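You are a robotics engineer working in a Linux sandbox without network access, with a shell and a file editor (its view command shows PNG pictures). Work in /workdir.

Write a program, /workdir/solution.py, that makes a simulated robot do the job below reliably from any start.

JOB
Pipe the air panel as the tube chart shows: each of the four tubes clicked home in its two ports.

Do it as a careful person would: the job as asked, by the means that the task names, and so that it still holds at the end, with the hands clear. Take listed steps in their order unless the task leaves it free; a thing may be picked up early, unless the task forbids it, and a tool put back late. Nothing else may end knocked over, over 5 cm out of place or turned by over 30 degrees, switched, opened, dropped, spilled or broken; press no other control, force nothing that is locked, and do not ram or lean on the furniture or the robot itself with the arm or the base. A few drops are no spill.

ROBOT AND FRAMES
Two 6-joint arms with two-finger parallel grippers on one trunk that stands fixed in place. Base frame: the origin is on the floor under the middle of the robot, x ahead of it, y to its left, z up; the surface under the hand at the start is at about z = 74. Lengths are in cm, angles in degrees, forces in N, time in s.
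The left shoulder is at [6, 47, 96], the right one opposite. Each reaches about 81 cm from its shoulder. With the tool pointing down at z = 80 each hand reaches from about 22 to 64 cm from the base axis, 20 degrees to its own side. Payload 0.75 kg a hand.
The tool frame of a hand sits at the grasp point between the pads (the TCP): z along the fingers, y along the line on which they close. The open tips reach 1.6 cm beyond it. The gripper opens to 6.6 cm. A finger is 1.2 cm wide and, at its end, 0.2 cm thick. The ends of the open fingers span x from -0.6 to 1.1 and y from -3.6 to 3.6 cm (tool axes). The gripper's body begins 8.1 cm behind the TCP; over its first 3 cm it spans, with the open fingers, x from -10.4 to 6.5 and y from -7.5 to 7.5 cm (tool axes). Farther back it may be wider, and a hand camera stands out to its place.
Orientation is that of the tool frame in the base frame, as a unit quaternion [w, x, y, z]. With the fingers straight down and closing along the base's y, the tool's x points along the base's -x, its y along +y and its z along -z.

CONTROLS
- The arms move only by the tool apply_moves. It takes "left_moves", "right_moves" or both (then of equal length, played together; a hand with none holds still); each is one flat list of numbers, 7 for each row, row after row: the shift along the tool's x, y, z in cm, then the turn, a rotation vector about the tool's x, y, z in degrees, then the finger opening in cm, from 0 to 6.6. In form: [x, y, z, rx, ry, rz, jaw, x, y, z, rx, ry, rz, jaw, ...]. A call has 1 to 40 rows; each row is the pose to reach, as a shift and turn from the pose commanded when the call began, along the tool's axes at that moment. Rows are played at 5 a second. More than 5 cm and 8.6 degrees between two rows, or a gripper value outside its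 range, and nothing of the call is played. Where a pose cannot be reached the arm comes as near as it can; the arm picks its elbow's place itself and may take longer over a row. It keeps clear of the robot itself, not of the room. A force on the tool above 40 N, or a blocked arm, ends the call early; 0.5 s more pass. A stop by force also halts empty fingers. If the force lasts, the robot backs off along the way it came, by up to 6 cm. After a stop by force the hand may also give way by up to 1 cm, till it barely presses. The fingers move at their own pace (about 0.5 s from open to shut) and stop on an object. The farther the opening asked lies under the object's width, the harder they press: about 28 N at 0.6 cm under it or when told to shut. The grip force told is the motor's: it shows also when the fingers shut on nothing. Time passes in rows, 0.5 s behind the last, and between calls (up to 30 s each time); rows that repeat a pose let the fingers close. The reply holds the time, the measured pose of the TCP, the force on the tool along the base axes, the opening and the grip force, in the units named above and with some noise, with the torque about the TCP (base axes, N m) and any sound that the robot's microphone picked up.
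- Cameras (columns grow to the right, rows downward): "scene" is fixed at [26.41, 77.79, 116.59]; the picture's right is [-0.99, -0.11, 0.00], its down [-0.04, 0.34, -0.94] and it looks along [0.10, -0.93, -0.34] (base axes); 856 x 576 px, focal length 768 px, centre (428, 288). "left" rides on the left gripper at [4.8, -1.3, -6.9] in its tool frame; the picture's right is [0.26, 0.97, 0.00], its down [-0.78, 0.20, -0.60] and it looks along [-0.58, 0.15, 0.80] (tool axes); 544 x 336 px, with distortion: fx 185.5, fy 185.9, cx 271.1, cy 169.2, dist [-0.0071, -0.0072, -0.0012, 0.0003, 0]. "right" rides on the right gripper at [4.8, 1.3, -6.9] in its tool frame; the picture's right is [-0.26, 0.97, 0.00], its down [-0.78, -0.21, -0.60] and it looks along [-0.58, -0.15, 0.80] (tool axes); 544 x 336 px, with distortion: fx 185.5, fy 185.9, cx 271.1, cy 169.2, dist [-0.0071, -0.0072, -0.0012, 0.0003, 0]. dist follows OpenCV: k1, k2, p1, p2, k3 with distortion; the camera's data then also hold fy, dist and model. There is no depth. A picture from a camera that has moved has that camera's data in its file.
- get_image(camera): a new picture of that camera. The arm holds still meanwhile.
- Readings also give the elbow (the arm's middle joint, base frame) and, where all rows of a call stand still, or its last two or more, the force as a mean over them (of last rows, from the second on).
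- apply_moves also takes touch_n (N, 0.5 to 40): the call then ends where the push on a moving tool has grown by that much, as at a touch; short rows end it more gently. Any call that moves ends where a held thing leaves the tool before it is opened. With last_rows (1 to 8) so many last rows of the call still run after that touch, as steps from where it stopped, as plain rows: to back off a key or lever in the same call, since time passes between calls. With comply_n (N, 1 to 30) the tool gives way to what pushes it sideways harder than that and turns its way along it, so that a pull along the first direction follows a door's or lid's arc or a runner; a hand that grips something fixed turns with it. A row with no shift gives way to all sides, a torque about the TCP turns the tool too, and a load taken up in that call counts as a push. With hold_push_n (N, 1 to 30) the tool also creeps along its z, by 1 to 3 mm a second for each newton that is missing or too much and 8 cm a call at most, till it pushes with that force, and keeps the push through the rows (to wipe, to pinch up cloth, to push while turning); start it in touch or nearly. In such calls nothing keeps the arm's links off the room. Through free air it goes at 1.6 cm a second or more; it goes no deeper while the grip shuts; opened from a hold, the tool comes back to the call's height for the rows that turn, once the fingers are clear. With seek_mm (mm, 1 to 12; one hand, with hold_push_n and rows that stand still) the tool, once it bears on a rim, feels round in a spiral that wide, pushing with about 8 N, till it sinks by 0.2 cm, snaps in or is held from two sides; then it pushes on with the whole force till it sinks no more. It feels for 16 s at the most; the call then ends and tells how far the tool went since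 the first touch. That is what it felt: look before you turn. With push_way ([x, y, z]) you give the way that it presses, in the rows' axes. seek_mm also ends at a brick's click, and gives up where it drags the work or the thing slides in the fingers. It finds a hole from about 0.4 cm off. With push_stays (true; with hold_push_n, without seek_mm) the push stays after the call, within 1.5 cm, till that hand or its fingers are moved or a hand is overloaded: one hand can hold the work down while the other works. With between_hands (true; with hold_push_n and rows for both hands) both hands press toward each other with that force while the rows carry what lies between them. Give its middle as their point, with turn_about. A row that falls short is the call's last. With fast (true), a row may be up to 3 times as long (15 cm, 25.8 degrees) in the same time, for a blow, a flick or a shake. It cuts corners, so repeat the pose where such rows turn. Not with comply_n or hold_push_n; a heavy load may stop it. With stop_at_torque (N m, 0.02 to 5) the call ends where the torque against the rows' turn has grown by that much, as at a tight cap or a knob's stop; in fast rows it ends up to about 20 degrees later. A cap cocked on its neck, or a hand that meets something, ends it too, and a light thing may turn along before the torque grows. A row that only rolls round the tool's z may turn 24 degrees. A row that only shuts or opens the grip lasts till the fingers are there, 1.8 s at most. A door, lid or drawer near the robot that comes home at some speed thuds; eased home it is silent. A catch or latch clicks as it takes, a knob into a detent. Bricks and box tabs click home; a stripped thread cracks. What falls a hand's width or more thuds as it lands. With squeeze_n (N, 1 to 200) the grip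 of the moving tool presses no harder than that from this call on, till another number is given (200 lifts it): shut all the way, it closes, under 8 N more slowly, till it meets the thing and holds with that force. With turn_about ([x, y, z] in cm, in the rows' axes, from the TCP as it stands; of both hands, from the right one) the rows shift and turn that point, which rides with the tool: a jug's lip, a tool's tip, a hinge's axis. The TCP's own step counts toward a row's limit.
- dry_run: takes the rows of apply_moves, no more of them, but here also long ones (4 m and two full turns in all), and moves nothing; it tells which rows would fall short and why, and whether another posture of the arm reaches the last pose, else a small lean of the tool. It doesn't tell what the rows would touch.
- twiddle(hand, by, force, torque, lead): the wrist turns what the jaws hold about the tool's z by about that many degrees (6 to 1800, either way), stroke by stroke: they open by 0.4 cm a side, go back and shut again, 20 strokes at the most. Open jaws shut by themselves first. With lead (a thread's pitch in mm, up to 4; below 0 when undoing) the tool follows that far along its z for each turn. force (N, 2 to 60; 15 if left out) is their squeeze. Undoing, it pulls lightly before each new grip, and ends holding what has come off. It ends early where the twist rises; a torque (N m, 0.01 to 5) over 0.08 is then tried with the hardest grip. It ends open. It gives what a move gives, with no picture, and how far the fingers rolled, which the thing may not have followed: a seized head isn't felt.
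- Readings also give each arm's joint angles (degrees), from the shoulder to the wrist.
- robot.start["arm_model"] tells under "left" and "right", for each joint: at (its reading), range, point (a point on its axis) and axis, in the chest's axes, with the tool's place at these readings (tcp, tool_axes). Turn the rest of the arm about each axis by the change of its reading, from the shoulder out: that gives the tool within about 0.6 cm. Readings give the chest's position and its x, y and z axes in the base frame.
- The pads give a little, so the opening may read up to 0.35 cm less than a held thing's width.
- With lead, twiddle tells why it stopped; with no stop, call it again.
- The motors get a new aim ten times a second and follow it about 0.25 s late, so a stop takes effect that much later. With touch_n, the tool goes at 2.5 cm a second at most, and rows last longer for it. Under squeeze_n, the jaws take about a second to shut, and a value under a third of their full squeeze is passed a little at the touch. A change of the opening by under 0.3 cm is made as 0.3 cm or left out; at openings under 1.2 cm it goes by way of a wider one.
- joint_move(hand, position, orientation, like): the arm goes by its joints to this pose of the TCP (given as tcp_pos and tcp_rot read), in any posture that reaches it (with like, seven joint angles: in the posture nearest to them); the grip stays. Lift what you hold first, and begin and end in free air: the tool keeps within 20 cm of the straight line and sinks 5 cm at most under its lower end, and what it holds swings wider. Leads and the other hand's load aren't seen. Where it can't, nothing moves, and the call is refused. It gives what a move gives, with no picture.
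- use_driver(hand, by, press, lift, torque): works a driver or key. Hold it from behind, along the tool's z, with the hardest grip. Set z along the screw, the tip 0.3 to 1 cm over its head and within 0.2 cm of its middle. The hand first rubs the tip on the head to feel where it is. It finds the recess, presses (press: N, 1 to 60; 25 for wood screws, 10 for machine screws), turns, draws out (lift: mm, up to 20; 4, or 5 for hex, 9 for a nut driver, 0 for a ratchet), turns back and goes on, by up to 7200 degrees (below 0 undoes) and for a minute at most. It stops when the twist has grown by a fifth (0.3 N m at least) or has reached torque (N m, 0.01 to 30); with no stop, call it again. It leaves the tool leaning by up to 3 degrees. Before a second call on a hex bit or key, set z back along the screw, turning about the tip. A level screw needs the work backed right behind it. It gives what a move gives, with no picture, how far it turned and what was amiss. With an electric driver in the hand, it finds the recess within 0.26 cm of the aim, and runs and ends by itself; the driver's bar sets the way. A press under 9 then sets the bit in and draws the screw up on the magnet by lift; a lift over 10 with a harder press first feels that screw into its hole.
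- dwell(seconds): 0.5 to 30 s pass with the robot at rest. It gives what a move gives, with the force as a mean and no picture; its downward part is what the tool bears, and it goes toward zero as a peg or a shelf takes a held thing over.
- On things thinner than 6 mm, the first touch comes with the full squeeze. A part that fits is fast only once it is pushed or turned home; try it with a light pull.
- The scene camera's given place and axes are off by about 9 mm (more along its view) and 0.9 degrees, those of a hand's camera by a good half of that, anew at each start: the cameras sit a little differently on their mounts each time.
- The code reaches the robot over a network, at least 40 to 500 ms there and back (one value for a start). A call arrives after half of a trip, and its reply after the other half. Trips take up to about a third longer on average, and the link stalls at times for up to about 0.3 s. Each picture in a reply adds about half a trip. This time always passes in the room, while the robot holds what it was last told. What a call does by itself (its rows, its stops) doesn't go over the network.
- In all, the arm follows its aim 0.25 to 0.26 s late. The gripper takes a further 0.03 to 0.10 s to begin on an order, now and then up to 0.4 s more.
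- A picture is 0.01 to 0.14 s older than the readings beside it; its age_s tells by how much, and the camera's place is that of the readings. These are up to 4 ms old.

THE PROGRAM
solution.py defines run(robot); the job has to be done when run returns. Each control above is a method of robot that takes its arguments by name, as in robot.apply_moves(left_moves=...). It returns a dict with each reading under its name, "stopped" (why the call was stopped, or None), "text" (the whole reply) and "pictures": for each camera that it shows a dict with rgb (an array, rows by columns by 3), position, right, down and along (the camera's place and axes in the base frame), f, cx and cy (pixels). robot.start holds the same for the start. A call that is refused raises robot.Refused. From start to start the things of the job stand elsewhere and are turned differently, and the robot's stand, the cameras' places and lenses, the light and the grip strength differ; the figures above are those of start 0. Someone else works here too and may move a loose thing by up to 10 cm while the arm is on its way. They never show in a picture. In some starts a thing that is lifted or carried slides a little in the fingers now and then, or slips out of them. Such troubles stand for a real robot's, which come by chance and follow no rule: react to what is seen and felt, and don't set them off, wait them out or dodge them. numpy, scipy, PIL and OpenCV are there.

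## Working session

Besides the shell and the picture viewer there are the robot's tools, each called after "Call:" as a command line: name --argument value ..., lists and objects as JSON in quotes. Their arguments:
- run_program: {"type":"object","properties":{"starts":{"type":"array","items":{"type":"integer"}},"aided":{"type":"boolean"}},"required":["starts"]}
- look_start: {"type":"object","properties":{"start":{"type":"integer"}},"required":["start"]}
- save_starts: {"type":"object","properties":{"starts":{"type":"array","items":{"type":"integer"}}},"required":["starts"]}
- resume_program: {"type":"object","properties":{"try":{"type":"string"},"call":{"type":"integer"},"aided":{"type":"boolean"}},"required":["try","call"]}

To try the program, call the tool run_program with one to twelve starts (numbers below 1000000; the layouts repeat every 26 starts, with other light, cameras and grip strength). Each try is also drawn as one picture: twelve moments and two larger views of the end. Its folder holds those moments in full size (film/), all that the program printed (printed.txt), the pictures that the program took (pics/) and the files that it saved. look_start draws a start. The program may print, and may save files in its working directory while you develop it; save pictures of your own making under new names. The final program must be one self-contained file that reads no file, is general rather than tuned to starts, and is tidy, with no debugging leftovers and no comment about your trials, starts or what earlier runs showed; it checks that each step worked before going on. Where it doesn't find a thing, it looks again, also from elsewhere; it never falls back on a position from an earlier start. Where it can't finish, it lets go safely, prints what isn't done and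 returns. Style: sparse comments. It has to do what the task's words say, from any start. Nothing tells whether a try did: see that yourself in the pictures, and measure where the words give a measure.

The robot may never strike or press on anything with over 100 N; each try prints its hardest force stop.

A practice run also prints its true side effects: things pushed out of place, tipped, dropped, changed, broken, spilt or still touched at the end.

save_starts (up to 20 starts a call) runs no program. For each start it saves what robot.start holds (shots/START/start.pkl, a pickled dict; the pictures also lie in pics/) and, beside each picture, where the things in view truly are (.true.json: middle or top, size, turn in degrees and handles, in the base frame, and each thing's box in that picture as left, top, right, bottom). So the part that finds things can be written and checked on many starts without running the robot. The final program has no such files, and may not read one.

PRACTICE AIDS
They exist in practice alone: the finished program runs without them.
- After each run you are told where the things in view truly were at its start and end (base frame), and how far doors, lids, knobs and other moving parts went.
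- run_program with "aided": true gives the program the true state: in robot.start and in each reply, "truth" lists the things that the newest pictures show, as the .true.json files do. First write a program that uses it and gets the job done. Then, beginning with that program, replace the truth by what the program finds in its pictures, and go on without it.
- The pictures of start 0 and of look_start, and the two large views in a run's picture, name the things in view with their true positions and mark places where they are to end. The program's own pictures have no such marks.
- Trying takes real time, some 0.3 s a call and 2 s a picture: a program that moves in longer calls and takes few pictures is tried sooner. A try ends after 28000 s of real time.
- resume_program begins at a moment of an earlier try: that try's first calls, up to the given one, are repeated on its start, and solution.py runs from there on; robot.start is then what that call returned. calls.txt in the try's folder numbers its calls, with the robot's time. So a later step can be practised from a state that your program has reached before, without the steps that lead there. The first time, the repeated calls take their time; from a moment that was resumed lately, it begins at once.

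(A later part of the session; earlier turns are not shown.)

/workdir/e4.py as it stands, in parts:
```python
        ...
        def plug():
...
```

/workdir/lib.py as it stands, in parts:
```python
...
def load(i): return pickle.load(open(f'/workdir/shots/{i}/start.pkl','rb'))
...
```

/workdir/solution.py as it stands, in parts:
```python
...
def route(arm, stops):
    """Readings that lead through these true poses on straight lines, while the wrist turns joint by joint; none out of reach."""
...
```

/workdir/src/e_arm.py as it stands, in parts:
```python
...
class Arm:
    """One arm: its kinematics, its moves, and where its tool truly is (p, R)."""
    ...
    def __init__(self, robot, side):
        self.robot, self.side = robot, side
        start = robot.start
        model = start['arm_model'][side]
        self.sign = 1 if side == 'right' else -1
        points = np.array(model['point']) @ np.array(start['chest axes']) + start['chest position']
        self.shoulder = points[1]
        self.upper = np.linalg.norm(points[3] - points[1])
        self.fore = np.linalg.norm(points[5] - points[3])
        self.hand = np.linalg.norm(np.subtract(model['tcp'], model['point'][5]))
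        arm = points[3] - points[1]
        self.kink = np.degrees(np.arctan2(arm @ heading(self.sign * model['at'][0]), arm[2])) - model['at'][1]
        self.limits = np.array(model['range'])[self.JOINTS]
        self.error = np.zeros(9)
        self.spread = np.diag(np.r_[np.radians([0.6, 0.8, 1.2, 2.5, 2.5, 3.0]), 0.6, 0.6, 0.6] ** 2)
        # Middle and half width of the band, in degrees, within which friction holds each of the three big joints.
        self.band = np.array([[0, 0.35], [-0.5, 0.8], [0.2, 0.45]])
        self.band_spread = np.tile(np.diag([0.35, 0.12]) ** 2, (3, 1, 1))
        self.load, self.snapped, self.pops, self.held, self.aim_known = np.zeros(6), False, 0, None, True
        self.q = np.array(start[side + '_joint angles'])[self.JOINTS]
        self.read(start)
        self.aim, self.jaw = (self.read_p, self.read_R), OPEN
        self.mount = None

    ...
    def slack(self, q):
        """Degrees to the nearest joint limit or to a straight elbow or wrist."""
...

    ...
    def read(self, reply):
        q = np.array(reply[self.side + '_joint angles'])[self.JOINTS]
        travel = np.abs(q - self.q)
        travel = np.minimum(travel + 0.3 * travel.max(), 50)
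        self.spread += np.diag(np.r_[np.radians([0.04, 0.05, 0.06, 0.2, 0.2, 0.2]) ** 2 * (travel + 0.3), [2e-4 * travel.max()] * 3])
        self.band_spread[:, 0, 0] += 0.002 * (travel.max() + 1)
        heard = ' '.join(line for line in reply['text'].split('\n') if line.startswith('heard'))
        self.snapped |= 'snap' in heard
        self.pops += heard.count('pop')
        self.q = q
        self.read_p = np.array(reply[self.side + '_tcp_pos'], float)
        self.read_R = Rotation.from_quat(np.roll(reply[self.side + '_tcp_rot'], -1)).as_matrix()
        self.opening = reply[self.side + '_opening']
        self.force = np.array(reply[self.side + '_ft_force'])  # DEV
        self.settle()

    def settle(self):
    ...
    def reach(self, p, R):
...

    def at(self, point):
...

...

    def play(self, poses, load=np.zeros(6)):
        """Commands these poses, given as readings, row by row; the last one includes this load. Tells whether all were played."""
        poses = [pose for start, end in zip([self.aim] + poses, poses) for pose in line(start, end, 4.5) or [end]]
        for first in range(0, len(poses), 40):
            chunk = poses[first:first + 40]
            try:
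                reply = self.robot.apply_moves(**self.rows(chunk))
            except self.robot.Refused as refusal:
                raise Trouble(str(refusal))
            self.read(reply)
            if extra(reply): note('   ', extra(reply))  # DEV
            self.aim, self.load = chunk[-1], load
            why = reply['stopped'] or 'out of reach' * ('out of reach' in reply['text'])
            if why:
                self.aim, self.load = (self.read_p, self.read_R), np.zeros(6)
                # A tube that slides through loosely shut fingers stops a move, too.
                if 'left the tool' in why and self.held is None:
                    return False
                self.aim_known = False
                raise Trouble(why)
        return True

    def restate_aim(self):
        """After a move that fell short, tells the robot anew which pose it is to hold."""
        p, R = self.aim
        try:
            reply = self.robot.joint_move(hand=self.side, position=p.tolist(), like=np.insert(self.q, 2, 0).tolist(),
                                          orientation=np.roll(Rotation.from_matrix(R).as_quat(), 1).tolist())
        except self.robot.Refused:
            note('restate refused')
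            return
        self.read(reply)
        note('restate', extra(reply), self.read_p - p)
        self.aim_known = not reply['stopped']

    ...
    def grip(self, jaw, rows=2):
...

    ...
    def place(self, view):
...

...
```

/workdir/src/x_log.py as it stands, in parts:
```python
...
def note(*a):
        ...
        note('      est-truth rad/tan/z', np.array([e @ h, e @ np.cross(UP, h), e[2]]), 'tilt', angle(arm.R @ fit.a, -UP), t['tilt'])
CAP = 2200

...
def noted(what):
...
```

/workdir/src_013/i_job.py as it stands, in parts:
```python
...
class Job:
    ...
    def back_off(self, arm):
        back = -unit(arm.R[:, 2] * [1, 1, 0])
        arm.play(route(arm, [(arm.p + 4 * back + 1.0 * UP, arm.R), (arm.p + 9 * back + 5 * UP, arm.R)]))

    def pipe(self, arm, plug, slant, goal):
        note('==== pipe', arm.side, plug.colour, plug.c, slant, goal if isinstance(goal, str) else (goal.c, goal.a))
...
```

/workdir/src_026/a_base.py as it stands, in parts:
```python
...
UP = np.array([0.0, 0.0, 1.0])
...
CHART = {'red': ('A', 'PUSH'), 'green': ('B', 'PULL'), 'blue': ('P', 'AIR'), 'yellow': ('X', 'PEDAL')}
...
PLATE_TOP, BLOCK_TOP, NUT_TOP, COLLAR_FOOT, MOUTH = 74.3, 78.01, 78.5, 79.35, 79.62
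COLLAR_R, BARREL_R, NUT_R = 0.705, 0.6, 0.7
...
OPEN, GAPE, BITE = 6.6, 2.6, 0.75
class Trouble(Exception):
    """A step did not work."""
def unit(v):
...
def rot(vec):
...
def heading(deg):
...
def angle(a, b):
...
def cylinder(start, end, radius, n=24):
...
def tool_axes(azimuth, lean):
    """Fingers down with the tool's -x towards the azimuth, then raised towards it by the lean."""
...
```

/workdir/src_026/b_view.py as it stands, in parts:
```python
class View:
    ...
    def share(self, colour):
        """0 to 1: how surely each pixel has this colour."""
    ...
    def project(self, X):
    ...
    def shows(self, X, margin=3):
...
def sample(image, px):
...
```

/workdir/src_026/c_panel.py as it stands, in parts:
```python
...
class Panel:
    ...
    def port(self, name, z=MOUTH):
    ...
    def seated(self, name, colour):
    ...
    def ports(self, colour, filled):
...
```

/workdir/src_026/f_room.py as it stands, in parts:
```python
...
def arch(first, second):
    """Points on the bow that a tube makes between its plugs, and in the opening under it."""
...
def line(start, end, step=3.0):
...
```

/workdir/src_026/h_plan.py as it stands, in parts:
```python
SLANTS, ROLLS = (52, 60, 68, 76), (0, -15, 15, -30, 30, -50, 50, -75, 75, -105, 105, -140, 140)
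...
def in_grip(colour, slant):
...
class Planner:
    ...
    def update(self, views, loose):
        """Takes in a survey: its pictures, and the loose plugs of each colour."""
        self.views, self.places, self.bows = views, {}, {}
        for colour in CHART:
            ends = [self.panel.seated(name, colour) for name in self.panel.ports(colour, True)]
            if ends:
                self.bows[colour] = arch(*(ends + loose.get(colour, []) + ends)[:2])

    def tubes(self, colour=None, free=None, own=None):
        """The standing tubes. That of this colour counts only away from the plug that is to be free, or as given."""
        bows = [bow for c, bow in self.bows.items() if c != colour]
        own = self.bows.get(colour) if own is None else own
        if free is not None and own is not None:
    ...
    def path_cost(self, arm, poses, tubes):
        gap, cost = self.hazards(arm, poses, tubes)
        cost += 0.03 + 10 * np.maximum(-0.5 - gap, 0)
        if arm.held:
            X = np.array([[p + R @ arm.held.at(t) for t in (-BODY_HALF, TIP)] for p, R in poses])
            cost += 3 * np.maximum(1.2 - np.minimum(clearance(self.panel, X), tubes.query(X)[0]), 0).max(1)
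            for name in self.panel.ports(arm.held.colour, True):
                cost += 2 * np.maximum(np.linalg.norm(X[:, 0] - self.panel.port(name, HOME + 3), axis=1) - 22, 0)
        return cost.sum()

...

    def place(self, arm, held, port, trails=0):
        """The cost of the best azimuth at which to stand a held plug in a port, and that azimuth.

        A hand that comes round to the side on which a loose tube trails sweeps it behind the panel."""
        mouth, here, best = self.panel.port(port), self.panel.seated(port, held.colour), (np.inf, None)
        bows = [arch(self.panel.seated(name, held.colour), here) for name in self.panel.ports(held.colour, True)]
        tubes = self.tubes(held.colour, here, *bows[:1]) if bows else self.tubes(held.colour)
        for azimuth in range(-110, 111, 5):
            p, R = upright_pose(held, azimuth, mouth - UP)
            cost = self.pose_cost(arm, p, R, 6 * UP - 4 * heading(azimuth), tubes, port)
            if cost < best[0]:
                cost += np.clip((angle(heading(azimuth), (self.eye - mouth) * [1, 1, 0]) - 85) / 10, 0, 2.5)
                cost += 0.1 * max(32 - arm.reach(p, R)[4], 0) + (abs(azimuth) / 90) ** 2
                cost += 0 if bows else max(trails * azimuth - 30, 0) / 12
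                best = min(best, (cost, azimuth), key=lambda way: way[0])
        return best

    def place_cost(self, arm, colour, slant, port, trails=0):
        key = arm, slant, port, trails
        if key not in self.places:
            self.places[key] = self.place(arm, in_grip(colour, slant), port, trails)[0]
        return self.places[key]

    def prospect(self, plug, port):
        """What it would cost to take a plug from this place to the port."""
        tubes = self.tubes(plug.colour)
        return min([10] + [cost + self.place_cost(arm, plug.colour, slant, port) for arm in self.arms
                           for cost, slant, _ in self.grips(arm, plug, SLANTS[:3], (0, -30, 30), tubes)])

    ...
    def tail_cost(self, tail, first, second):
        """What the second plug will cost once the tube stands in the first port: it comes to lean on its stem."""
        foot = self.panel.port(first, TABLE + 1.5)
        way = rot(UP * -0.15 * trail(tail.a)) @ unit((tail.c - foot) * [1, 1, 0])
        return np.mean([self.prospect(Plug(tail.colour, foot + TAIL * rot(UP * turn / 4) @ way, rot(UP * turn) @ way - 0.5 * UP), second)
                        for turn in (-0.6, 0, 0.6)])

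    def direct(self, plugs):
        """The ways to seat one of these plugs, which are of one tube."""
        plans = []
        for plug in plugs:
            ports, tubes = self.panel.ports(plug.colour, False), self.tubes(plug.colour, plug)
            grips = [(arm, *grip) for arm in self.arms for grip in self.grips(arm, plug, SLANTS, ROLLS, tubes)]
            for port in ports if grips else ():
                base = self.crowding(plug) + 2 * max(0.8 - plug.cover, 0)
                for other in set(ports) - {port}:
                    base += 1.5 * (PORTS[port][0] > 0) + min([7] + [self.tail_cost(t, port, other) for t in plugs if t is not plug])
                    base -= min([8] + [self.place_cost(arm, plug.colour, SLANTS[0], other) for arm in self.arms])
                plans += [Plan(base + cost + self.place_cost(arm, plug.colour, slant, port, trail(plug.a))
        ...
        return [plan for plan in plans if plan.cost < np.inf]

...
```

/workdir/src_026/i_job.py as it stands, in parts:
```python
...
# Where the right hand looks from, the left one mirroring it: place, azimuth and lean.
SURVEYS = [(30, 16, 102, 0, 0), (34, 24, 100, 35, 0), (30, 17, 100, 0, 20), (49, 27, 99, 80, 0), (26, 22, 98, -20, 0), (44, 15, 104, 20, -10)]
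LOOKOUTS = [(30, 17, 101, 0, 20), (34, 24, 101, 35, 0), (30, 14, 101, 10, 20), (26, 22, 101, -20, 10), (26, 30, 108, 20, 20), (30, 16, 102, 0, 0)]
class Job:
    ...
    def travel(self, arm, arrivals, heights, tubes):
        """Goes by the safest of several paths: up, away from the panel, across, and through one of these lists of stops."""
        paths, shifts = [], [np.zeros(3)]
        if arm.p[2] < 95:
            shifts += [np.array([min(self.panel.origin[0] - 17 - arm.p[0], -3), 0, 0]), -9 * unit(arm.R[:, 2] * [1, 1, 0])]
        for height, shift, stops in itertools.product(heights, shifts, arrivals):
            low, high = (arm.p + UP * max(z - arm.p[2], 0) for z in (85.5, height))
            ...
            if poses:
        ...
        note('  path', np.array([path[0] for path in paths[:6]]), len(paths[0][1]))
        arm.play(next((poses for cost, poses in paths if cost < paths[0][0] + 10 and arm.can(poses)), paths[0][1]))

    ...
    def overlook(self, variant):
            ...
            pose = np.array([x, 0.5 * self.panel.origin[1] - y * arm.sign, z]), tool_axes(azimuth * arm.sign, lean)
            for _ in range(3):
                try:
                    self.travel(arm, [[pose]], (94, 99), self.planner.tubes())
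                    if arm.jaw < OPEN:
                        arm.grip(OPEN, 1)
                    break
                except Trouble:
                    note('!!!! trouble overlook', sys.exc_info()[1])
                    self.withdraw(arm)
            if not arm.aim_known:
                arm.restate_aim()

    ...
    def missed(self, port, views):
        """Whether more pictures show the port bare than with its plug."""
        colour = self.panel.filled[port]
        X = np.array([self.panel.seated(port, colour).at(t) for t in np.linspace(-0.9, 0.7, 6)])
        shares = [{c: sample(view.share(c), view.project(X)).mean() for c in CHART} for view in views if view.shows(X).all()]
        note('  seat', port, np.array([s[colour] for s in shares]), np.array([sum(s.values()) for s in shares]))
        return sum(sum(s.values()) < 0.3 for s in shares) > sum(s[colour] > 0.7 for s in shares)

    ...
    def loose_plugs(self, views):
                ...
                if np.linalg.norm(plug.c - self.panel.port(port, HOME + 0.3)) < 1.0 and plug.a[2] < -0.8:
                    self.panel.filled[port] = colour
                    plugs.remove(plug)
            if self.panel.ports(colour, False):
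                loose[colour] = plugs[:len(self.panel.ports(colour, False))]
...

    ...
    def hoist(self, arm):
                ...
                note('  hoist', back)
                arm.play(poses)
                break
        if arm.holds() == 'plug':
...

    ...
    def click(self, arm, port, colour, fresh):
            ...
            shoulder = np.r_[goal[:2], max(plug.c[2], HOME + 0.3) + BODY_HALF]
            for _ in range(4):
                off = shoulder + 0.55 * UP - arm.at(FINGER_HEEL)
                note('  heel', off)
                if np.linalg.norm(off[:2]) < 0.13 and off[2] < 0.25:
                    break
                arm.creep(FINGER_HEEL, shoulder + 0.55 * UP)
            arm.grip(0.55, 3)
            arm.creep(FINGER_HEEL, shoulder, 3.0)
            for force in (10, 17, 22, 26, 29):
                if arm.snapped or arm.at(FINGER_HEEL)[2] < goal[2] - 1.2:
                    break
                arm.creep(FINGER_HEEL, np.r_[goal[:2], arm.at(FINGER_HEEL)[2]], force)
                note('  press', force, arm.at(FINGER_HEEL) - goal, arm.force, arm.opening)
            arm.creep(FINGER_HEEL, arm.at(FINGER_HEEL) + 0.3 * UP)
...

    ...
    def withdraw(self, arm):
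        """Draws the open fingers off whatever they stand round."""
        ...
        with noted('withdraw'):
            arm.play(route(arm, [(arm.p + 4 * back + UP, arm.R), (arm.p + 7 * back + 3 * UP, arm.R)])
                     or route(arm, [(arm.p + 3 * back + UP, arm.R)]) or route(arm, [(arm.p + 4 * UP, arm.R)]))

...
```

View /workdir/v/s.png

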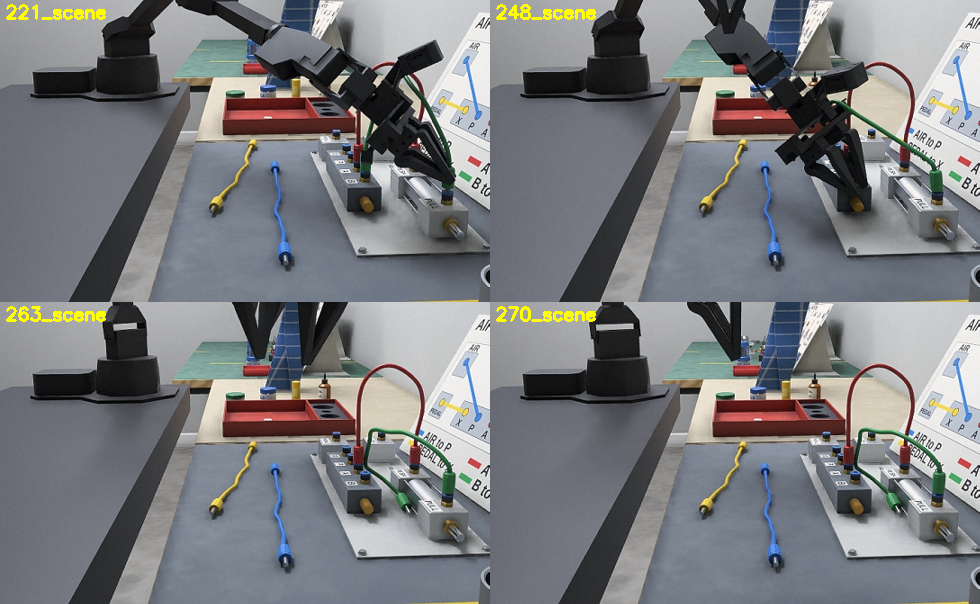

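```bash
cd /workdir && awk 'NR>457' runs/026_start145/notes.txt | grep -E '====|!!!!|found green|lay|plug \[|down|grip|held|hoist' | cut -c1-200 | grep -v "overlook out of reach" | tail -70; cat runs/026_start145/printed.txt | tail -20; grep -h "left the fingers\|left the tool" runs/0{19,24,26}*/printed.txt | sort | uniq -c; cat runs/0{24,26}*/printed.txt | grep "tube:" | sed 's/.*tube: //' | cut -c1-60 | sort | uniq -c
```

```text
353 p94 599s ==== pipe left blue [36.56 27.88 75.31] 52 [0.38 -0.03 -0.93] AIR 1.11 0
358 p95 606s   plug [36.44 27.91 75.36] [-0.92 0.13 -0.37] 0.83 off [-2.10 0.09 2.26] [0.82 -0.22 -3.08]
360 p96 609s   plug [36.44 27.85 75.41] [-0.92 0.14 -0.37] 0.80 off [0.06 0.10 -0.02] [0.55 0.27 -0.24]
361 p96 611s   down [-0.26 0.05 0.44]
362 p96 613s   down [0.08 0.05 0.03] [-3.20 1.70 1.00]
363 p96 614s   grip 1.36
365 p97 617s   held [0.42 0.03 1.23] 53.05 [53] free [0.42 0.03 1.22] 52.48 0.50 1.36
369 p99 624s   held [0.38 0.04 1.32] 52.12 [60, 22] free [0.44 -0.01 1.11] 50.72 0.66 1.36
380 p101 648s   held [0.38 0.01 1.25] 49.15 [76, 12] free [0.41 -0.00 1.17] 51.04 0.81 1.34
400 p106 682s found green ([52.24 0.81 75.85] [0.32 0.86 -0.40] 0.35)
408 p109 689s found green ([52.48 1.82 75.55] [-0.15 -0.97 0.18] 0.60)
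416 p112 698s found green ([52.17 0.66 75.72] [-0.07 -0.99 0.09] 0.37)
424 p115 712s found green ([52.20 1.72 75.83] [0.30 -0.81 -0.49] 0.95)
432 p118 727s found green ([52.39 1.52 75.56] [-0.20 -0.95 0.25] 0.67)
441 p121 738s found green ([52.37 1.63 75.50] [-0.19 -0.96 0.18] 0.34)
442 p121 738s ==== pipe left yellow [31.87 34.26 74.76] 52 [0.00 0.00 -1.00] PEDAL 21.89 0
447 p122 751s   plug [32.07 34.31 74.84] [0.19 0.98 -0.00] 0.86 off [-1.82 0.24 2.35] [-0.19 -0.31 -1.29]
449 p123 754s   plug [32.03 34.32 74.88] [0.18 0.98 0.00] 0.71 off [0.05 0.06 0.02] [-0.11 -0.50 0.91]
450 p123 756s   down [0.33 -0.34 0.50]
451 p123 759s   down [-0.07 0.21 0.01] [0.90 -0.10 0.30]
452 p123 760s   grip 1.36
454 p124 762s   held [0.09 0.04 1.18] 51.55 [60] free [0.09 0.04 1.17] 51.56 0.61 1.36
458 p126 771s   held [0.10 0.02 1.15] 52.17 [64, 24] free [0.11 0.01 1.09] 51.89 0.70 1.36
467 p128 788s   held [0.09 0.02 1.14] 51.84 [64, 13] free [0.10 0.02 1.12] 51.81 0.69 1.36
491 p133 832s found green ([51.97 0.36 75.87] [0.30 0.87 -0.39] 0.33)
492 p133 832s ==== pipe left yellow [34.20 10.03 75.16] 68 [0.34 0.09 -0.94] X 2.69 0
497 p134 839s   plug [34.07 10.17 75.39] [-0.94 -0.12 -0.33] 0.89 off [-1.42 -0.08 2.34] [1.61 0.93 -6.68]
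499 p135 842s   plug [34.08 10.16 75.39] [-0.93 -0.12 -0.34] 0.89 off [-0.06 0.09 -0.24] [-0.20 -0.10 0.14]
500 p135 844s   down [-0.23 0.00 0.51]
501 p135 846s   down [0.00 0.03 0.02] [-2.20 3.20 1.80]
502 p135 848s   grip 1.34
504 p136 850s   held [0.26 0.01 1.18] 66.97 [72] free [0.27 0.01 1.18] 67.02 0.76 1.34
508 p138 857s   held [0.22 0.02 1.18] 65.63 [59, 10] free [0.33 -0.01 1.08] 69.83 0.72 1.34
522 p140 889s   held [0.23 0.02 1.18] 64.50 [59, 8] free [0.32 -0.01 1.07] 70.24 0.68 1.34
542 p145 921s found green ([52.04 0.61 75.92] [0.34 0.85 -0.41] 0.35)
550 p148 929s found green ([52.20 1.05 76.03] [-0.04 -1.00 0.05] 0.32)
557 p151 936s found green ([52.29 1.56 75.72] [-0.10 -0.99 0.05] 0.67)
564 p154 948s found green ([52.42 1.60 75.52] [-0.17 -0.96 0.24] 0.70)
571 p157 960s found green ([52.52 1.35 75.38] [0.27 -0.85 -0.46] 0.47)
579 p160 970s found green
586 p163 976s found green ([52.35 1.35 75.74] [0.42 0.75 -0.52] 0.39)
587 p163 976s ==== pipe right green [52.35 1.35 75.74] 58 [0.50 -0.67 -0.55] None 16.33 5.50
592 p164 990s   plug [52.56 1.35 75.33] [0.45 0.74 -0.49] 0.79 off [-1.54 -0.71 3.50] [1.00 -1.47 -1.79]
594 p165 992s   plug [52.54 1.35 75.29] [0.45 0.74 -0.49] 0.59 off [0.48 0.57 -0.33] [1.71 -0.99 -0.34]
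596 p166 995s   plug [52.70 1.28 75.08] [0.54 0.73 -0.41] 0.67 off [0.26 -0.43 -0.14] [3.18 -4.35 -3.75]
596 p166 995s !!!! trouble the plug cannot be taken this way
613 p172 1011s found green ([52.25 0.64 75.61] [0.05 -0.99 -0.13] 0.31)
620 p175 1019s found green ([52.45 1.47 75.65] [0.33 -0.81 -0.49] 0.78)
627 p178 1026s found green ([52.22 1.53 75.97] [0.30 -0.85 -0.44] 0.64)
634 p181 1038s found green ([52.39 1.53 75.70] [-0.21 -0.94 0.26] 0.83)
641 p184 1050s found green ([52.40 1.41 75.53] [-0.06 -0.99 0.11] 0.61)
649 p187 1060s found green ([52.48 1.45 75.21] [0.03 -1.00 -0.08] 0.28)
656 p190 1066s found green ([52.38 1.39 75.62] [0.36 0.80 -0.48] 0.44)
658 p190 1066s ==== pipe right green [52.38 1.39 75.62] 40 [0.28 -0.59 -0.76] None 19.97 5.50
663 p191 1079s   plug [52.54 2.28 75.33] [0.27 0.81 -0.52] 0.40 off [-1.82 0.83 3.61] [-1.75 3.05 3.84]
665 p192 1082s   plug [52.61 2.49 75.11] [0.20 0.82 -0.53] 0.40 off [-0.36 -0.07 1.10] [-1.01 3.40 3.86]
667 p193 1085s !!!! trouble the plug is not where it was
684 p199 1104s found green
691 p202 1108s found green
698 p205 1115s found green
705 p208 1127s found green ([52.47 1.45 75.66] [-0.19 -0.96 0.20] 0.51)
712 p211 1139s found green
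720 p214 1148s found green
727 p217 1155s found green
734 p220 1161s found green ([52.39 1.64 75.66] [0.27 -0.87 -0.42] 0.28)
741 p223 1169s found green ([52.30 1.54 75.81] [0.29 -0.87 -0.40] 0.63)
748 p226 1181s found green ([52.39 1.46 75.77] [-0.20 -0.96 0.20] 0.85)
755 p229 1193s found green
763 p232 1202s found green
770 p235 1209s found green
green tube: the plug cannot be taken this way
green tube: the plug is not where it was
Not done: the green plug in B
      1 troubles: ['the plug left the fingers']
      9 something is in the way of the fingers
      2 stopped in row 5 (left hand): the force on the tool passed i
      5 stopped in row 6 (left hand): the force on the tool passed i
      4 stopped in row 7 (left hand): the force on the tool passed i
      3 stopped in row 8 (left hand): the force on the tool passed i
      1 stopped in row 9 (left hand): the force on the tool passed i
      1 the fingers missed the plug
      1 the hand did not settle at the plug
      3 the plug cannot be taken this way
     13 the plug has slid in the fingers
      4 the plug is not where it was
```

```bash
cd /workdir && cat lib.py | head -60; cat > t12.py <<'E'
import pickle,glob,numpy as np
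src=''.join(open(f).read() for f in sorted(glob.glob('src/[a-x]_*.py')))
exec(src)
class R: pass
for s in (0,1,10,107,145):
    r=R(); r.start=pickle.load(open(f'shots/{s}/start.pkl','rb'))
    arms=[Arm(r,x) for x in ('left','right')]
    print(s,arms[0].shoulder,arms[0].hand,arms[0].upper,arms[0].fore)
    for v in SURVEYS+[(42,18,100,20,-10),(42,20,100,20,-10),(40,20,102,20,-5),(44,22,99,30,0)]:
        x,y,z,az,le=v
        print('  ',v,[round(a.slack(a.reach(np.array([x,0.5*oy-y*a.sign,z]),tool_axes(az*a.sign,le)))) for a in arms for oy in (-10,0,10)])
E
python3 t12.py | head -35; grep -h "out of reach" runs/026_start145/notes.txt | head -5 | cut -c1-300;  sed -n 333,340p runs/026_start145/notes.txt | cut -c1-260
```

```text
import glob, pickle, numpy as np, os
for _f in sorted(glob.glob('/workdir/src/[a-x]_*.py')): exec(compile(open(_f).read(),_f,'exec'))
np.set_printoptions(precision=2,suppress=True,linewidth=170)
def load(i): return pickle.load(open(f'/workdir/shots/{i}/start.pkl','rb'))
def grid(ims,cols,out='v/z.png'):
    ims=list(ims)
    while len(ims)%cols: ims.append(ims[0]*0)
    cv2.imwrite(out,np.vstack([np.hstack(ims[i:i+cols]) for i in range(0,len(ims),cols)]))
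def canvas(v,k=2): return cv2.resize(np.clip(v.rgb,0,255).astype(np.uint8)[...,::-1],None,fx=k,fy=k,interpolation=cv2.INTER_CUBIC)
def dots(im,px,k=2,col=(255,0,255),r=0):
    for q in np.reshape(px,(-1,2)):
        cv2.circle(im,(int(round((q[0]+.5)*k-.5)),int(round((q[1]+.5)*k-.5))),r,col,-1)
0 [ 6.   46.98 96.  ] 19.97513203961366 30.58567802092999 30.00245656608805
   (30, 16, 102, 0, 0) [29, 34, 39, 39, 34, 29]
   (34, 24, 100, 35, 0) [35, 39, 42, 42, 39, 35]
   (30, 17, 100, 0, 20) [37, 42, 46, 46, 42, 37]
   (49, 27, 99, 80, 0) [20, 25, 28, 28, 25, 20]
   (26, 22, 98, -20, 0) [41, 45, 49, 49, 45, 41]
   (44, 15, 104, 20, -10) [-90, 5, 15, 14, 5, -90]
   (42, 18, 100, 20, -10) [13, 20, 25, 25, 20, 12]
   (42, 20, 100, 20, -10) [16, 22, 27, 27, 22, 16]
   (40, 20, 102, 20, -5) [20, 26, 30, 30, 26, 20]
   (44, 22, 99, 30, 0) [23, 28, 32, 31, 28, 23]
1 [ 6.   47.   96.01] 19.9837859275964 30.58700050675123 29.991907241787747
   (30, 16, 102, 0, 0) [29, 34, 39, 39, 34, 29]
   (34, 24, 100, 35, 0) [35, 39, 42, 42, 39, 35]
   (30, 17, 100, 0, 20) [37, 42, 46, 46, 42, 37]
   (49, 27, 99, 80, 0) [20, 25, 28, 28, 25, 20]
   (26, 22, 98, -20, 0) [41, 45, 49, 49, 45, 41]
   (44, 15, 104, 20, -10) [-90, 5, 14, 14, 5, -90]
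   (42, 18, 100, 20, -10) [12, 20, 25, 25, 20, 12]
   (42, 20, 100, 20, -10) [16, 22, 27, 27, 22, 16]
   (40, 20, 102, 20, -5) [20, 26, 30, 30, 26, 20]
   (44, 22, 99, 30, 0) [23, 28, 31, 32, 28, 23]
10 [ 6.01 47.01 96.  ] 19.97673396729305 30.587871779514177 29.998943314723604
   (30, 16, 102, 0, 0) [29, 34, 39, 39, 34, 29]
   (34, 24, 100, 35, 0) [35, 39, 42, 42, 39, 35]
   (30, 17, 100, 0, 20) [37, 42, 46, 46, 42, 37]
   (49, 27, 99, 80, 0) [20, 25, 28, 28, 25, 20]
   (26, 22, 98, -20, 0) [41, 45, 49, 49, 45, 41]
   (44, 15, 104, 20, -10) [-90, 5, 14, 15, 5, -90]
   (42, 18, 100, 20, -10) [12, 20, 25, 25, 20, 13]
   (42, 20, 100, 20, -10) [16, 22, 27, 27, 22, 16]
   (40, 20, 102, 20, -5) [20, 26, 30, 30, 26, 20]
   (44, 22, 99, 30, 0) [23, 28, 32, 32, 28, 23]
107 [ 5.99 47.01 96.  ] 19.97563015276364 30.58606872417571 30.005842764368413
   (30, 16, 102, 0, 0) [29, 34, 39, 39, 34, 29]
276 p74 460s !!!! trouble overlook out of reach
277 p74 462s !!!! trouble overlook out of reach
278 p74 464s !!!! trouble overlook out of reach
435 p118 733s !!!! trouble overlook out of reach
436 p118 735s !!!! trouble overlook out of reach
274 p74 453s   path [0.42 0.45] 14
276 p74 460s     ['stops so far: 9, the hardest at 63 N']
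276 p74 460s !!!! trouble overlook out of reach
277 p74 462s     ['stops so far: 9, the hardest at 63 N']
277 p74 462s !!!! trouble overlook out of reach
278 p74 464s     ['stops so far: 9, the hardest at 63 N']
278 p74 464s !!!! trouble overlook out of reach
279 p74 465s     ['stops so far: 9, the hardest at 63 N']
```

```bash
cd /workdir && python3 - <<'E'
import re
def sub(f,a,b):
    s=open(f).read(); assert s.count(a)==1,(f,a,s.count(a)); open(f,'w').write(s.replace(a,b))
J,P,A='src/i_job.py','src/h_plan.py','src/e_arm.py'
sub(J,"(44, 15, 104, 20, -10)]","(42, 20, 101, 20, -10)]")
# sideways exits
sub(J,"""            shifts += [np.array([min(self.panel.origin[0] - 17 - arm.p[0], -3), 0, 0]), -9 * unit(arm.R[:, 2] * [1, 1, 0])]
""","""            back = -unit(arm.R[:, 2] * [1, 1, 0])
            shifts += [np.array([min(self.panel.origin[0] - 17 - arm.p[0], -3), 0, 0]), 9 * back]
            shifts += [] if arm.held else [side * np.cross(UP, back) for side in (-9, 9)]
""")
sub(J,"""            for _ in range(3):
                try:
                    self.travel(arm, [[pose]], (94, 99), self.planner.tubes())
                    if arm.jaw < OPEN:
                        arm.grip(OPEN, 1)
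                    break
                except Trouble:
                    note('!!!! trouble overlook', sys.exc_info()[1])
                    self.withdraw(arm)
""","""            for _ in range(4):
                snags = len(arm.snags)
                try:
                    self.travel(arm, [[pose]], (94, 99), self.planner.tubes())
                    if arm.jaw < OPEN:
                        arm.grip(OPEN, 1)
                    arm.snags = []
                    break
                except Trouble:
                    note('!!!! trouble overlook', sys.exc_info()[1])
                    if len(arm.snags) == snags:
                        self.withdraw(arm)
""")
sub(J,'''        """Whether more pictures show the port bare than with its plug."""
        colour = self.panel.filled[port]
        X = np.array([self.panel.seated(port, colour).at(t) for t in np.linspace(-0.9, 0.7, 6)])
        shares = [{c: sample(view.share(c), view.project(X)).mean() for c in CHART} for view in views if view.shows(X).all()]
''','''        """Whether more pictures show the port bare than with its plug. Where its collar is hidden, a picture tells nothing."""
        colour = self.panel.filled[port]
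        X = np.array([self.panel.seated(port, colour).at(t) for t in np.linspace(-0.9, 0.7, 6)])
        collar = cylinder(self.panel.port(port, COLLAR_FOOT), self.panel.port(port), 0.8 * COLLAR_R)
        views = [view for view in views if view.shows(X).all() and sample(view.share('blue'), view.project(collar)).max() > 0.5]
        shares = [{c: sample(view.share(c), view.project(X)).mean() for c in CHART} for view in views]
''')
sub(J,"""            self.panel.filled[port] = colour
            if (attempt""","""            self.panel.filled[port] = colour
            self.planner.bend(colour)
            if (attempt""")
sub(P,'''        for colour in CHART:
            ends = [self.panel.seated(name, colour) for name in self.panel.ports(colour, True)]
            if ends:
                self.bows[colour] = arch(*(ends + loose.get(colour, []) + ends)[:2])
''','''        for colour in CHART:
            self.bend(colour, loose.get(colour, ()))

    def bend(self, colour, loose=()):
        """Reckons the bow of a tube that stands in a port."""
        ends = [self.panel.seated(name, colour) for name in self.panel.ports(colour, True)]
        if ends:
            self.bows[colour] = arch(*[*ends, *loose, *ends][:2])
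''')
sub(P,'''        cost += 0.03 + 10 * np.maximum(-0.5 - gap, 0)
''','''        cost += 0.03 + 10 * np.maximum(-0.5 - gap, 0)
        for snag in arm.snags:
            cost += 3 * np.maximum(4 - np.linalg.norm([p - snag for p, _ in poses], axis=1), 0)
''')
sub(P,'''    def place(self, arm, held, port, trails=0):
        """The cost of the best azimuth at which to stand a held plug in a port, and that azimuth.

        A hand that comes round to the side on which a loose tube trails sweeps it behind the panel."""
        mouth, here, best = self.panel.port(port), self.panel.seated(port, held.colour), (np.inf, None)
        bows = [arch(self.panel.seated(name, held.colour), here) for name in self.panel.ports(held.colour, True)]
        tubes = self.tubes(held.colour, here, *bows[:1]) if bows else self.tubes(held.colour)
''','''    def place(self, arm, held, port, trails=0, second=False):
        """The cost of the best azimuth at which to stand a held plug in a port, and that azimuth.

        A hand that comes round to the side on which a loose tube trails sweeps it behind the panel.
        One that reaches over the tube's other port gets caught in its bow."""
        other, = set(CHART[held.colour]) - {port}
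        mouth, here, best = self.panel.port(port), self.panel.seated(port, held.colour), (np.inf, None)
        begun = other in self.panel.filled
        tubes = self.tubes(held.colour, here, arch(self.panel.seated(other, held.colour), here)) if begun else self.tubes(held.colour)
''')
sub(P,'''                cost += 0 if bows else max(trails * azimuth - 30, 0) / 12
''','''                if begun or second:
                    cost += LOOP * max(55 - angle(heading(azimuth), mouth - self.panel.port(other)), 0) / 3
                else:
                    cost += max(trails * azimuth - 30, 0) / 12
''')
sub(P,'''    def place_cost(self, arm, colour, slant, port, trails=0):
        key = arm, slant, port, trails
        if key not in self.places:
            self.places[key] = self.place(arm, in_grip(colour, slant), port, trails)[0]
        return self.places[key]

    def prospect(self, plug, port):''','''    def place_cost(self, arm, colour, slant, port, trails=0, second=False):
        key = arm, slant, port, trails, second
        if key not in self.places:
            self.places[key] = self.place(arm, in_grip(colour, slant), port, trails, second)[0]
        return self.places[key]

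    def prospect(self, plug, port, second=False):''')
sub(P,"self.place_cost(arm, plug.colour, slant, port) for arm in self.arms\n","self.place_cost(arm, plug.colour, slant, port, second=second) for arm in self.arms\n")
sub(P,"rot(UP * turn) @ way - 0.5 * UP), second)","rot(UP * turn) @ way - 0.5 * UP), second, True)")
sub(P,"self.place_cost(arm, plug.colour, SLANTS[0], other) for arm","self.place_cost(arm, plug.colour, SLANTS[0], other, second=True) for arm")
sub(A,"""0, None, True
""","""0, None, True
        self.snags = []
""")
sub(A,'''        poses = [pose for start, end in zip([self.aim] + poses, poses) for pose in line(start, end, 4.5) or [end]]
        for first in range(0, len(poses), 40):
''','''        poses = [self.aim] + [pose for start, end in zip([self.aim] + poses, poses) for pose in line(start, end, 4.5) or [end]]
        for first in range(1, len(poses), 40):
''')
sub(A,'''                self.aim_known = False
                raise Trouble(why)
        return True
''','''                self.aim_known = False
                if 'force' in why and retreat:
                    self.retrace(poses[:first + 40])
                raise Trouble(why)
        return True

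    def retrace(self, poses):
        """After a stop by force: minds the place, and goes back a little on the way by which the tool came."""
        self.snags.append(self.read_p)
        gaps = np.linalg.norm([p - self.read_p for p, _ in poses], axis=1)
        back = itertools.takewhile(lambda k: gaps[k] < 9, range(gaps.argmin() - 1, -1, -1))
        with noted('retrace'):
            self.play([poses[k] for k in back], retreat=False)
''')
sub(A,"def play(self, poses, load=np.zeros(6)):","def play(self, poses, load=np.zeros(6), retreat=True):")
E
echo "LOOP = 1" >> src/x_log.py; sed -n 225,247p runs/026_start145/notes.txt | cut -c1-250; python3 - <<'E'
import pickle,numpy as np
L=pickle.load(open('/workdir/runs/026_start145/log.pkl','rb'))
for i in range(202,214):
    n,kw,r=L[i]
    if n=='apply_moves': print(i,len(kw['left_moves'])//7,r['left_tcp_pos'],r['left_ft_force'],r['stopped'] and r['stopped'][:20]); 
print(L[206][2]['text'][:1500])
print(np.reshape(L[206][1]['left_moves'],(-1,7)).round(1)[:8])
E
```

```text
203 p53 369s   look left 29 [0.00 0.00 0.00]
203 p53 369s   stands [-0.29 0.12 0.11] [-0.00 -0.01 -1.00] 0.69
204 p53 371s   path [2.04 2.08 2.48 2.69 5.03 5.06] 17
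206 p53 372s     ['stops so far: 1, the hardest at 40 N', 'stopped in row 5 (left hand): the force on the tool passed its limit at 40 N (the readings are from after the stop); the commanded pose is now the measured one']
206 p53 372s !!!! trouble overlook stopped in row 5 (left hand): the force on the tool passed its limit at 40 N (the readings are from after the stop); the commanded pose is now the measured one
207 p53 373s     ['stops so far: 2, the hardest at 63 N', 'stopped in row 3 (left hand): the force on the tool passed its limit at 63 N (the readings are from after the stop); the commanded pose is now the measured one']
207 p53 373s !!!! trouble withdraw stopped in row 3 (left hand): the force on the tool passed its limit at 63 N (the readings are from after the stop); the commanded pose is now the measured one
207 p53 373s   path [2.77 2.86 3.19 3.19 4.95 4.98] 16
209 p53 375s     ['stops so far: 3, the hardest at 63 N', 'stopped in row 4 (left hand): the force on the tool passed its limit at 40 N (the readings are from after the stop); the commanded pose is now the measured one']
209 p53 375s !!!! trouble overlook stopped in row 4 (left hand): the force on the tool passed its limit at 40 N (the readings are from after the stop); the commanded pose is now the measured one
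210 p53 376s     ['stops so far: 4, the hardest at 63 N', 'stopped in row 3 (left hand): the force on the tool passed its limit at 52 N (the readings are from after the stop); the commanded pose is now the measured one']
210 p53 376s !!!! trouble withdraw stopped in row 3 (left hand): the force on the tool passed its limit at 52 N (the readings are from after the stop); the commanded pose is now the measured one
210 p53 376s   path [3.20 3.28 3.55 3.61 4.47 4.50] 16
212 p53 377s     ['stops so far: 5, the hardest at 63 N', 'stopped in row 4 (left hand): the force on the tool passed its limit at 40 N (the readings are from after the stop); the commanded pose is now the measured one']
212 p53 377s !!!! trouble overlook stopped in row 4 (left hand): the force on the tool passed its limit at 40 N (the readings are from after the stop); the commanded pose is now the measured one
213 p53 379s     ['stops so far: 6, the hardest at 63 N', 'stopped in row 3 (left hand): the force on the tool passed its limit at 50 N (the readings are from after the stop); the commanded pose is now the measured one']
213 p53 379s !!!! trouble withdraw stopped in row 3 (left hand): the force on the tool passed its limit at 50 N (the readings are from after the stop); the commanded pose is now the measured one
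214 p53 380s restate ['stops so far: 6, the hardest at 63 N'] [0.12 -0.29 -0.27]
214 p53 380s   path [0.30 0.30] 10
216 p53 382s     ['stops so far: 6, the hardest at 63 N']
218 p55 382s   look left 122 [-0.06 -0.01 -0.06]
219 p56 382s   look right 34 [0.03 0.01 -0.12]
219 p56 382s   seat A [0.04] [0.18]
202 2 [55.09, -5.45, 84.06] [3.2, -4.7, -2.0] None
204 6 [49.5, -1.49, 82.08] [24.8, -26.1, -15.1] None
206 17 [49.12, -1.47, 82.05] [12.5, -11.7, -9.9] stopped in row 5 (le
207 5 [48.2, -1.17, 81.55] [13.8, -13.3, -10.4] stopped in row 3 (le
209 16 [48.12, -1.26, 81.35] [11.4, -12.0, -10.5] stopped in row 4 (le
210 5 [47.22, -1.0, 80.66] [12.8, -11.5, -12.6] stopped in row 3 (le
212 16 [46.96, -0.92, 80.38] [12.2, -12.3, -10.3] stopped in row 4 (le
213 5 [46.54, -0.33, 79.69] [13.4, -13.8, -10.9] stopped in row 3 (le
t: 372.3
left_tcp_pos: [49.12, -1.47, 82.05]
left_tcp_rot: [0.372, 0.222, 0.9, -0.049]
left_ft_force: [12.5, -11.7, -9.9]
left_moment: [0.07, 0.31, -0.26]
left_opening: 2.54
left_grasp_force: 0.0
left_joint angles: [55.2, 49.4, 0.0, 69.8, -48.3, 31.2, 63.1]
left_elbow: [21.21, 25.08, 111.01]
right_tcp_pos: [25.72, -36.14, 111.75]
right_tcp_rot: [-0.028, -0.184, 0.982, 0.014]
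right_ft_force: [0.2, 0.2, 0.5]
right_moment: [0.03, 0.02, 0.02]
right_opening: 6.56
right_grasp_force: 0.0
right_joint angles: [26.6, -22.6, 0.0, 101.6, 2.6, 103.7, 5.9]
right_elbow: [0.6, -49.72, 126.0]
left joints allow a turn about the tool's z of: [240.0, -110.0]
chest position: [0.04, -0.02, 95.99]
chest axes: [[1.0, 0.0, -0.0005], [0.0, 1.0, 0.0003], [0.0005, -0.0003, 1.0]]
stops so far: 1, the hardest at 40 N
stopped in row 5 (left hand): the force on the tool passed its limit at 40 N (the readings are from after the stop); the commanded pose is now the measured one
[[  0.6   0.6   0.7  -0.9   1.6   1.3   2.6]
 [  1.2   1.1   1.4  -1.7   3.3   2.6   2.6]
 [ -0.9   1.1  -0.4  -2.    3.1   2.5   2.6]
 [ -3.1   1.   -2.2  -2.    3.2   2.5   2.6]
 [ -5.3   1.   -4.   -1.6   3.4   2.6   2.6]
 [ -4.3   2.2  -6.3  -3.9   7.1  -0.5   2.6]
 [ -3.3   3.4  -8.7  -5.9  10.9  -3.4   2.6]
 [ -2.4   4.5 -11.1  -7.7  14.8  -6.2   2.6]]
```

```bash
cd /workdir && cat > t13.py <<'E'
import pickle,glob,numpy as np
from scipy.spatial.transform import Rotation
out=[]
for f in sorted(glob.glob('runs/019*/log.pkl')+glob.glob('runs/026*/log.pkl')):
    L=pickle.load(open(f,'rb')); s=L[0][2]
    aim={h:(np.array(s[h+'_tcp_pos']),Rotation.from_quat(np.roll(s[h+'_tcp_rot'],-1)).as_matrix()) for h in ('left','right')}
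    for i,(n,kw,r) in enumerate(L[1:],1):
        if n=='joint_move': aim[kw['hand']]=(np.array(kw['position']),Rotation.from_quat(np.roll(kw['orientation'],-1)).as_matrix())
        if n!='apply_moves': continue
        h='left' if 'left_moves' in kw else 'right'
        row=np.reshape(kw[h+'_moves'],(-1,7)); p,R=aim[h]
        aim[h]=(p+R@row[-1,:3],R@Rotation.from_rotvec(np.radians(row[-1,3:6])).as_matrix())
        lag=np.linalg.norm(aim[h][0]-r[h+'_tcp_pos']); F=np.linalg.norm(r[h+'_ft_force'])
        if r['stopped'] or 'out of reach' in r['text']:
            aim[h]=(np.array(r[h+'_tcp_pos']),Rotation.from_quat(np.roll(r[h+'_tcp_rot'],-1)).as_matrix()); continue
        if np.linalg.norm(row[-1,:3])>5 and row[-1,6]!=0.55 and (i<2 or True): out.append((lag,F,f.split('/')[1],i,h,row[-1,6],len(row),r[h+'_tcp_pos']))
a=np.array([o[:2] for o in out]); print(len(a),np.percentile(a,[50,90,99,99.8],axis=0))
for o in sorted(out,key=lambda o:-o[0])[:14]: print('%.1f %.0f'%o[:2],*o[2:])
print()
for o in sorted(out,key=lambda o:-o[1])[:14]: print('%.1f %.0f'%o[:2],*o[2:])
E
python3 t13.py
```

```text
1657 [[0.48235169 3.31209903]
 [1.15514027 4.97614287]
 [2.09362378 7.27694911]
 [2.6251712  7.92799375]]
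5.3 39 026_start145 204 left 2.6 6 [49.5, -1.49, 82.08]
3.0 7 019_start3 373 left 0.0 8 [25.68, -16.13, 79.44]
2.7 2 019_start3 578 left 2.6 5 [40.14, 5.16, 84.24]
2.6 2 026_start268 358 right 2.6 8 [55.54, 6.17, 85.63]
2.6 3 026_start112 38 left 2.6 5 [31.75, -10.73, 83.12]
2.6 2 019_start15 85 right 2.6 8 [55.92, 6.0, 85.01]
2.4 3 026_start160 90 left 2.6 9 [56.49, -1.75, 85.85]
2.3 3 019_start17 389 right 2.6 8 [46.27, 11.99, 85.31]
2.2 3 019_start13 409 right 2.6 9 [61.06, -6.95, 85.55]
2.2 3 019_start13 358 left 2.6 8 [51.89, 3.6, 84.76]
2.2 2 026_start115 408 right 2.6 9 [46.75, 6.3, 84.52]
2.2 3 026_start107 126 right 2.6 9 [56.17, -4.0, 85.86]
2.2 3 026_start120 493 right 2.6 8 [60.37, -6.11, 84.96]
2.1 2 019_start9 34 left 2.6 9 [47.63, -5.74, 84.29]

5.3 39 026_start145 204 left 2.6 6 [49.5, -1.49, 82.08]
1.4 9 019_start17 47 left 0.0 40 [40.07, 0.31, 86.79]
0.5 8 026_start268 393 left 0.0 40 [35.36, -1.25, 88.94]
0.3 8 026_start107 582 right 6.6 14 [43.66, -15.39, 104.22]
0.3 8 026_start112 31 left 0.0 13 [29.49, 8.56, 108.57]
0.3 8 026_start132 31 right 0.0 12 [36.89, -9.57, 108.87]
1.2 8 019_start3 155 left 2.6 5 [40.68, 0.63, 85.4]
1.8 8 026_start110 168 left 2.6 9 [51.45, 2.57, 84.84]
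1.5 7 019_start16 353 left 2.6 9 [51.5, 2.62, 85.28]
0.2 7 026_start115 140 left 0.0 33 [46.37, -3.39, 86.78]
3.0 7 019_start3 373 left 0.0 8 [25.68, -16.13, 79.44]
1.6 7 026_start143 117 left 0.0 9 [61.15, 8.07, 84.27]
1.4 7 019_start17 272 left 0.0 40 [54.92, 20.35, 86.09]
0.2 7 019_start11 76 right 0.0 12 [39.14, -13.24, 108.77]
```

```bash
cd /workdir && python3 - <<'E'
def sub(f,a,b):
    s=open(f).read(); assert s.count(a)==1,(f,a,s.count(a)); open(f,'w').write(s.replace(a,b))
J,P,A='src/i_job.py','src/h_plan.py','src/e_arm.py'
sub(A,"def play(self, poses, load=np.zeros(6), retreat=True):","def play(self, poses, load=np.zeros(6)):")
sub(A,'''        poses = [self.aim] + [pose for start, end in zip([self.aim] + poses, poses) for pose in line(start, end, 4.5) or [end]]
        for first in range(1, len(poses), 40):
''','''        poses = [pose for start, end in zip([self.aim] + poses, poses) for pose in line(start, end, 4.5) or [end]]
        for first in range(0, len(poses), 40):
''')
s=open(A).read()
i=s.index("                if 'force' in why and retreat:"); j=s.index("    def restate_aim")
s=s[:i]+'''                raise Trouble(why)
        return True

    def go(self, poses):
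        """A move through free air. If the hand gets caught, it minds the place and goes back a little on the way it came."""
        way = [self.aim] + poses
        try:
            self.play(poses)
        except Trouble:
            if not self.strained:
                raise
        if poses and self.strained:
            gaps = np.linalg.norm([p - self.read_p for p, _ in way], axis=1)
            k = max(gaps.argmin(), 1)
            self.snags += [p for p, _ in way[k:k + 3]]
            self.play([way[k - 1]] + [way[i] for i in itertools.takewhile(lambda i: gaps[i] < 9, range(k - 2, -1, -1))])
            raise Trouble('the hand got caught')

'''+s[j:]
open(A,'w').write(s)
sub(A,"""        self.force = np.array(reply[self.side + '_ft_force'])  # DEV
""","""        self.force = np.array(reply[self.side + '_ft_force'])  # DEV
        self.strained = np.linalg.norm(reply[self.side + '_ft_force']) > 18 or 'force' in (reply.get('stopped') or '')
""")
sub(J,"arm.play(next((poses for cost","arm.go(next((poses for cost")
sub(J,"                arm.play(poses)\n","                arm.go(poses)\n")
sub(J,'''            arm.play(route(arm, [(arm.p + 4 * back + UP, arm.R), (arm.p + 7 * back + 3 * UP, arm.R)])
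                     or route''','''            arm.go(route(arm, [(arm.p + 4 * back + UP, arm.R), (arm.p + 7 * back + 3 * UP, arm.R)])
                   or route''')
sub(J,"[side * np.cross(UP, back) for side in (-9, 9)]","[2 * back + side * np.cross(UP, back) for side in (-9, 9)]")
E
sed -i 's/^LOOP = 1/LOOP = 0/' src/x_log.py; ./mk.sh main.py; python3 -m pyflakes solution.py | head; cat rp.py | head -50; grep -h "blocked" runs/*/notes.txt | head -3 | cut -c1-250
```

```text
from lib import *
import re
class Replay:
    """Plays a logged run back to the job."""
    class Refused(Exception): pass
    class End(BaseException): pass
    def __init__(self, d, upto=10**9):
        self.log=pickle.load(open(f'runs/{d}/log.pkl','rb')); self.start=self.log[0][2]; self.i=0; self.k=0; self.upto=upto
        self.files=sorted((f for f in glob.glob(f'runs/{d}/pics/*.png') if not f.split('/')[-1].startswith('000_')),key=lambda f:int(f.split('/')[-1].split('_')[0]))
    def __getattr__(self,name):
        def g(**kw):
            self.i+=1
            if self.i>=len(self.log) or self.i>self.upto: raise Replay.End()
            n,k,out=self.log[self.i]
            if n!=name or k.get('camera')!=kw.get('camera'): print('diverged at',self.i,n,name); raise Replay.End()
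            if name=='get_image':
                out=dict(out); c=kw['camera']; out['pictures']={c:dict(out['pictures'][c],rgb=cv2.imread(self.files[self.k])[...,::-1].copy())}; self.k+=1
            return out
        return g
974 p324 2019s     ['the right forearm leant on something, up to 48 N', 'hardest press of base, trunk or arm so far: 48 N', 'stops so far: 1', 'stopped in row 6 (right hand): the arm was blocked (forearm on something outside); the commanded pose is n
974 p324 2019s !!!! trouble stopped in row 6 (right hand): the arm was blocked (forearm on something outside); the commanded pose is now the measured one
python3.13: No module named pyflakes
```

```bash
cd /workdir && python3 - <<'E'
def sub(f,a,b):
    s=open(f).read(); assert s.count(a)==1,(f,a,s.count(a)); open(f,'w').write(s.replace(a,b))
sub('src/e_arm.py',"""> 18 or 'force' in (reply.get('stopped') or '')""","""> 18 or any(word in str(reply.get('stopped')) for word in ('force', 'blocked'))""")
E
sed -i 's/^CAP = 2200/CAP = 400/' src/x_log.py; ./mk.sh main.py; python3 -c "import ast;ast.parse(open('solution.py').read())"
```

```text
(no output)
```

Call:
run_program --starts '[145]' --aided true

```text
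start 145: the program ran to its end; ended at 503 s after 281 calls; force stops 0; side effects: none; picture: runs/027_start145/film.png
truly, at the start (base frame, cm): blue air tube middle [35.1, 4.3, 74.4]; blue tube plug middle [35.5, 20.7, 74.7], turned 6.0 degrees; blue tube plug middle [34.6, -12.1, 74.7], turned 6.0 degrees; yellow air tube middle [29.4, 19.3, 74.4]; yellow tube plug middle [32.2, 35.4, 74.7], turned -3.0 degrees; yellow tube plug middle [25.9, 3.2, 74.7], turned -4.0 degrees; red air tube middle [38.5, 15.4, 74.4]; red tube plug middle [37.1, 31.7, 74.7], turned 11.0 degrees; red tube plug middle [39.9, -0.9, 74.7], turned 9.0 degrees; green air tube middle [30.6, 7.7, 74.5]; green tube plug middle [29.2, 24.1, 74.8], turned 94.0 degrees; green tube plug middle [31.1, -8.7, 74.7], turned 10.0 degrees; stepped seal middle [38.5, -34.5, 74.5], turned -90.0 degrees; cylinder barrel middle [50.0, -34.5, 78.8], turned -90.0 degrees; magnet ring middle [28.5, -34.5, 74.4], turned -90.0 degrees; tube chart middle [72.6, 12.4, 87.3], turned -85.0 degrees
truly, at the end (base frame, cm): blue air tube middle [35.1, 4.3, 74.4]; blue tube plug middle [35.5, 20.7, 74.7], turned 6.0 degrees; blue tube plug middle [34.6, -12.1, 74.7], turned 6.0 degrees; yellow air tube middle [29.5, 19.3, 74.4]; yellow tube plug middle [32.2, 35.4, 74.7], turned -10.0 degrees; yellow tube plug middle [25.9, 3.2, 74.7], turned -10.0 degrees; red air tube middle [55.4, 6.2, 85.6]; red tube plug middle [47.3, 7.5, 80.2], turned 159.0 degrees; red tube plug middle [55.7, 7.0, 80.2], turned -107.0 degrees; green air tube middle [41.1, 11.1, 83.4]; green tube plug middle [30.8, 19.0, 75.5], turned -107.0 degrees; green tube plug middle [47.3, 3.0, 80.2], turned -19.0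 degrees; magnet ring middle [28.5, -34.5, 74.4], turned -90.0 degrees; stepped seal middle [38.5, -34.5, 74.5], turned -90.0 degrees; cylinder barrel middle [50.0, -34.5, 78.8], turned -90.0 degrees
red tube: the stem did not go in
Not done: the green plug in PULL, the blue plug in P, the blue plug in AIR, the yellow plug in X, the yellow plug in PEDAL
```

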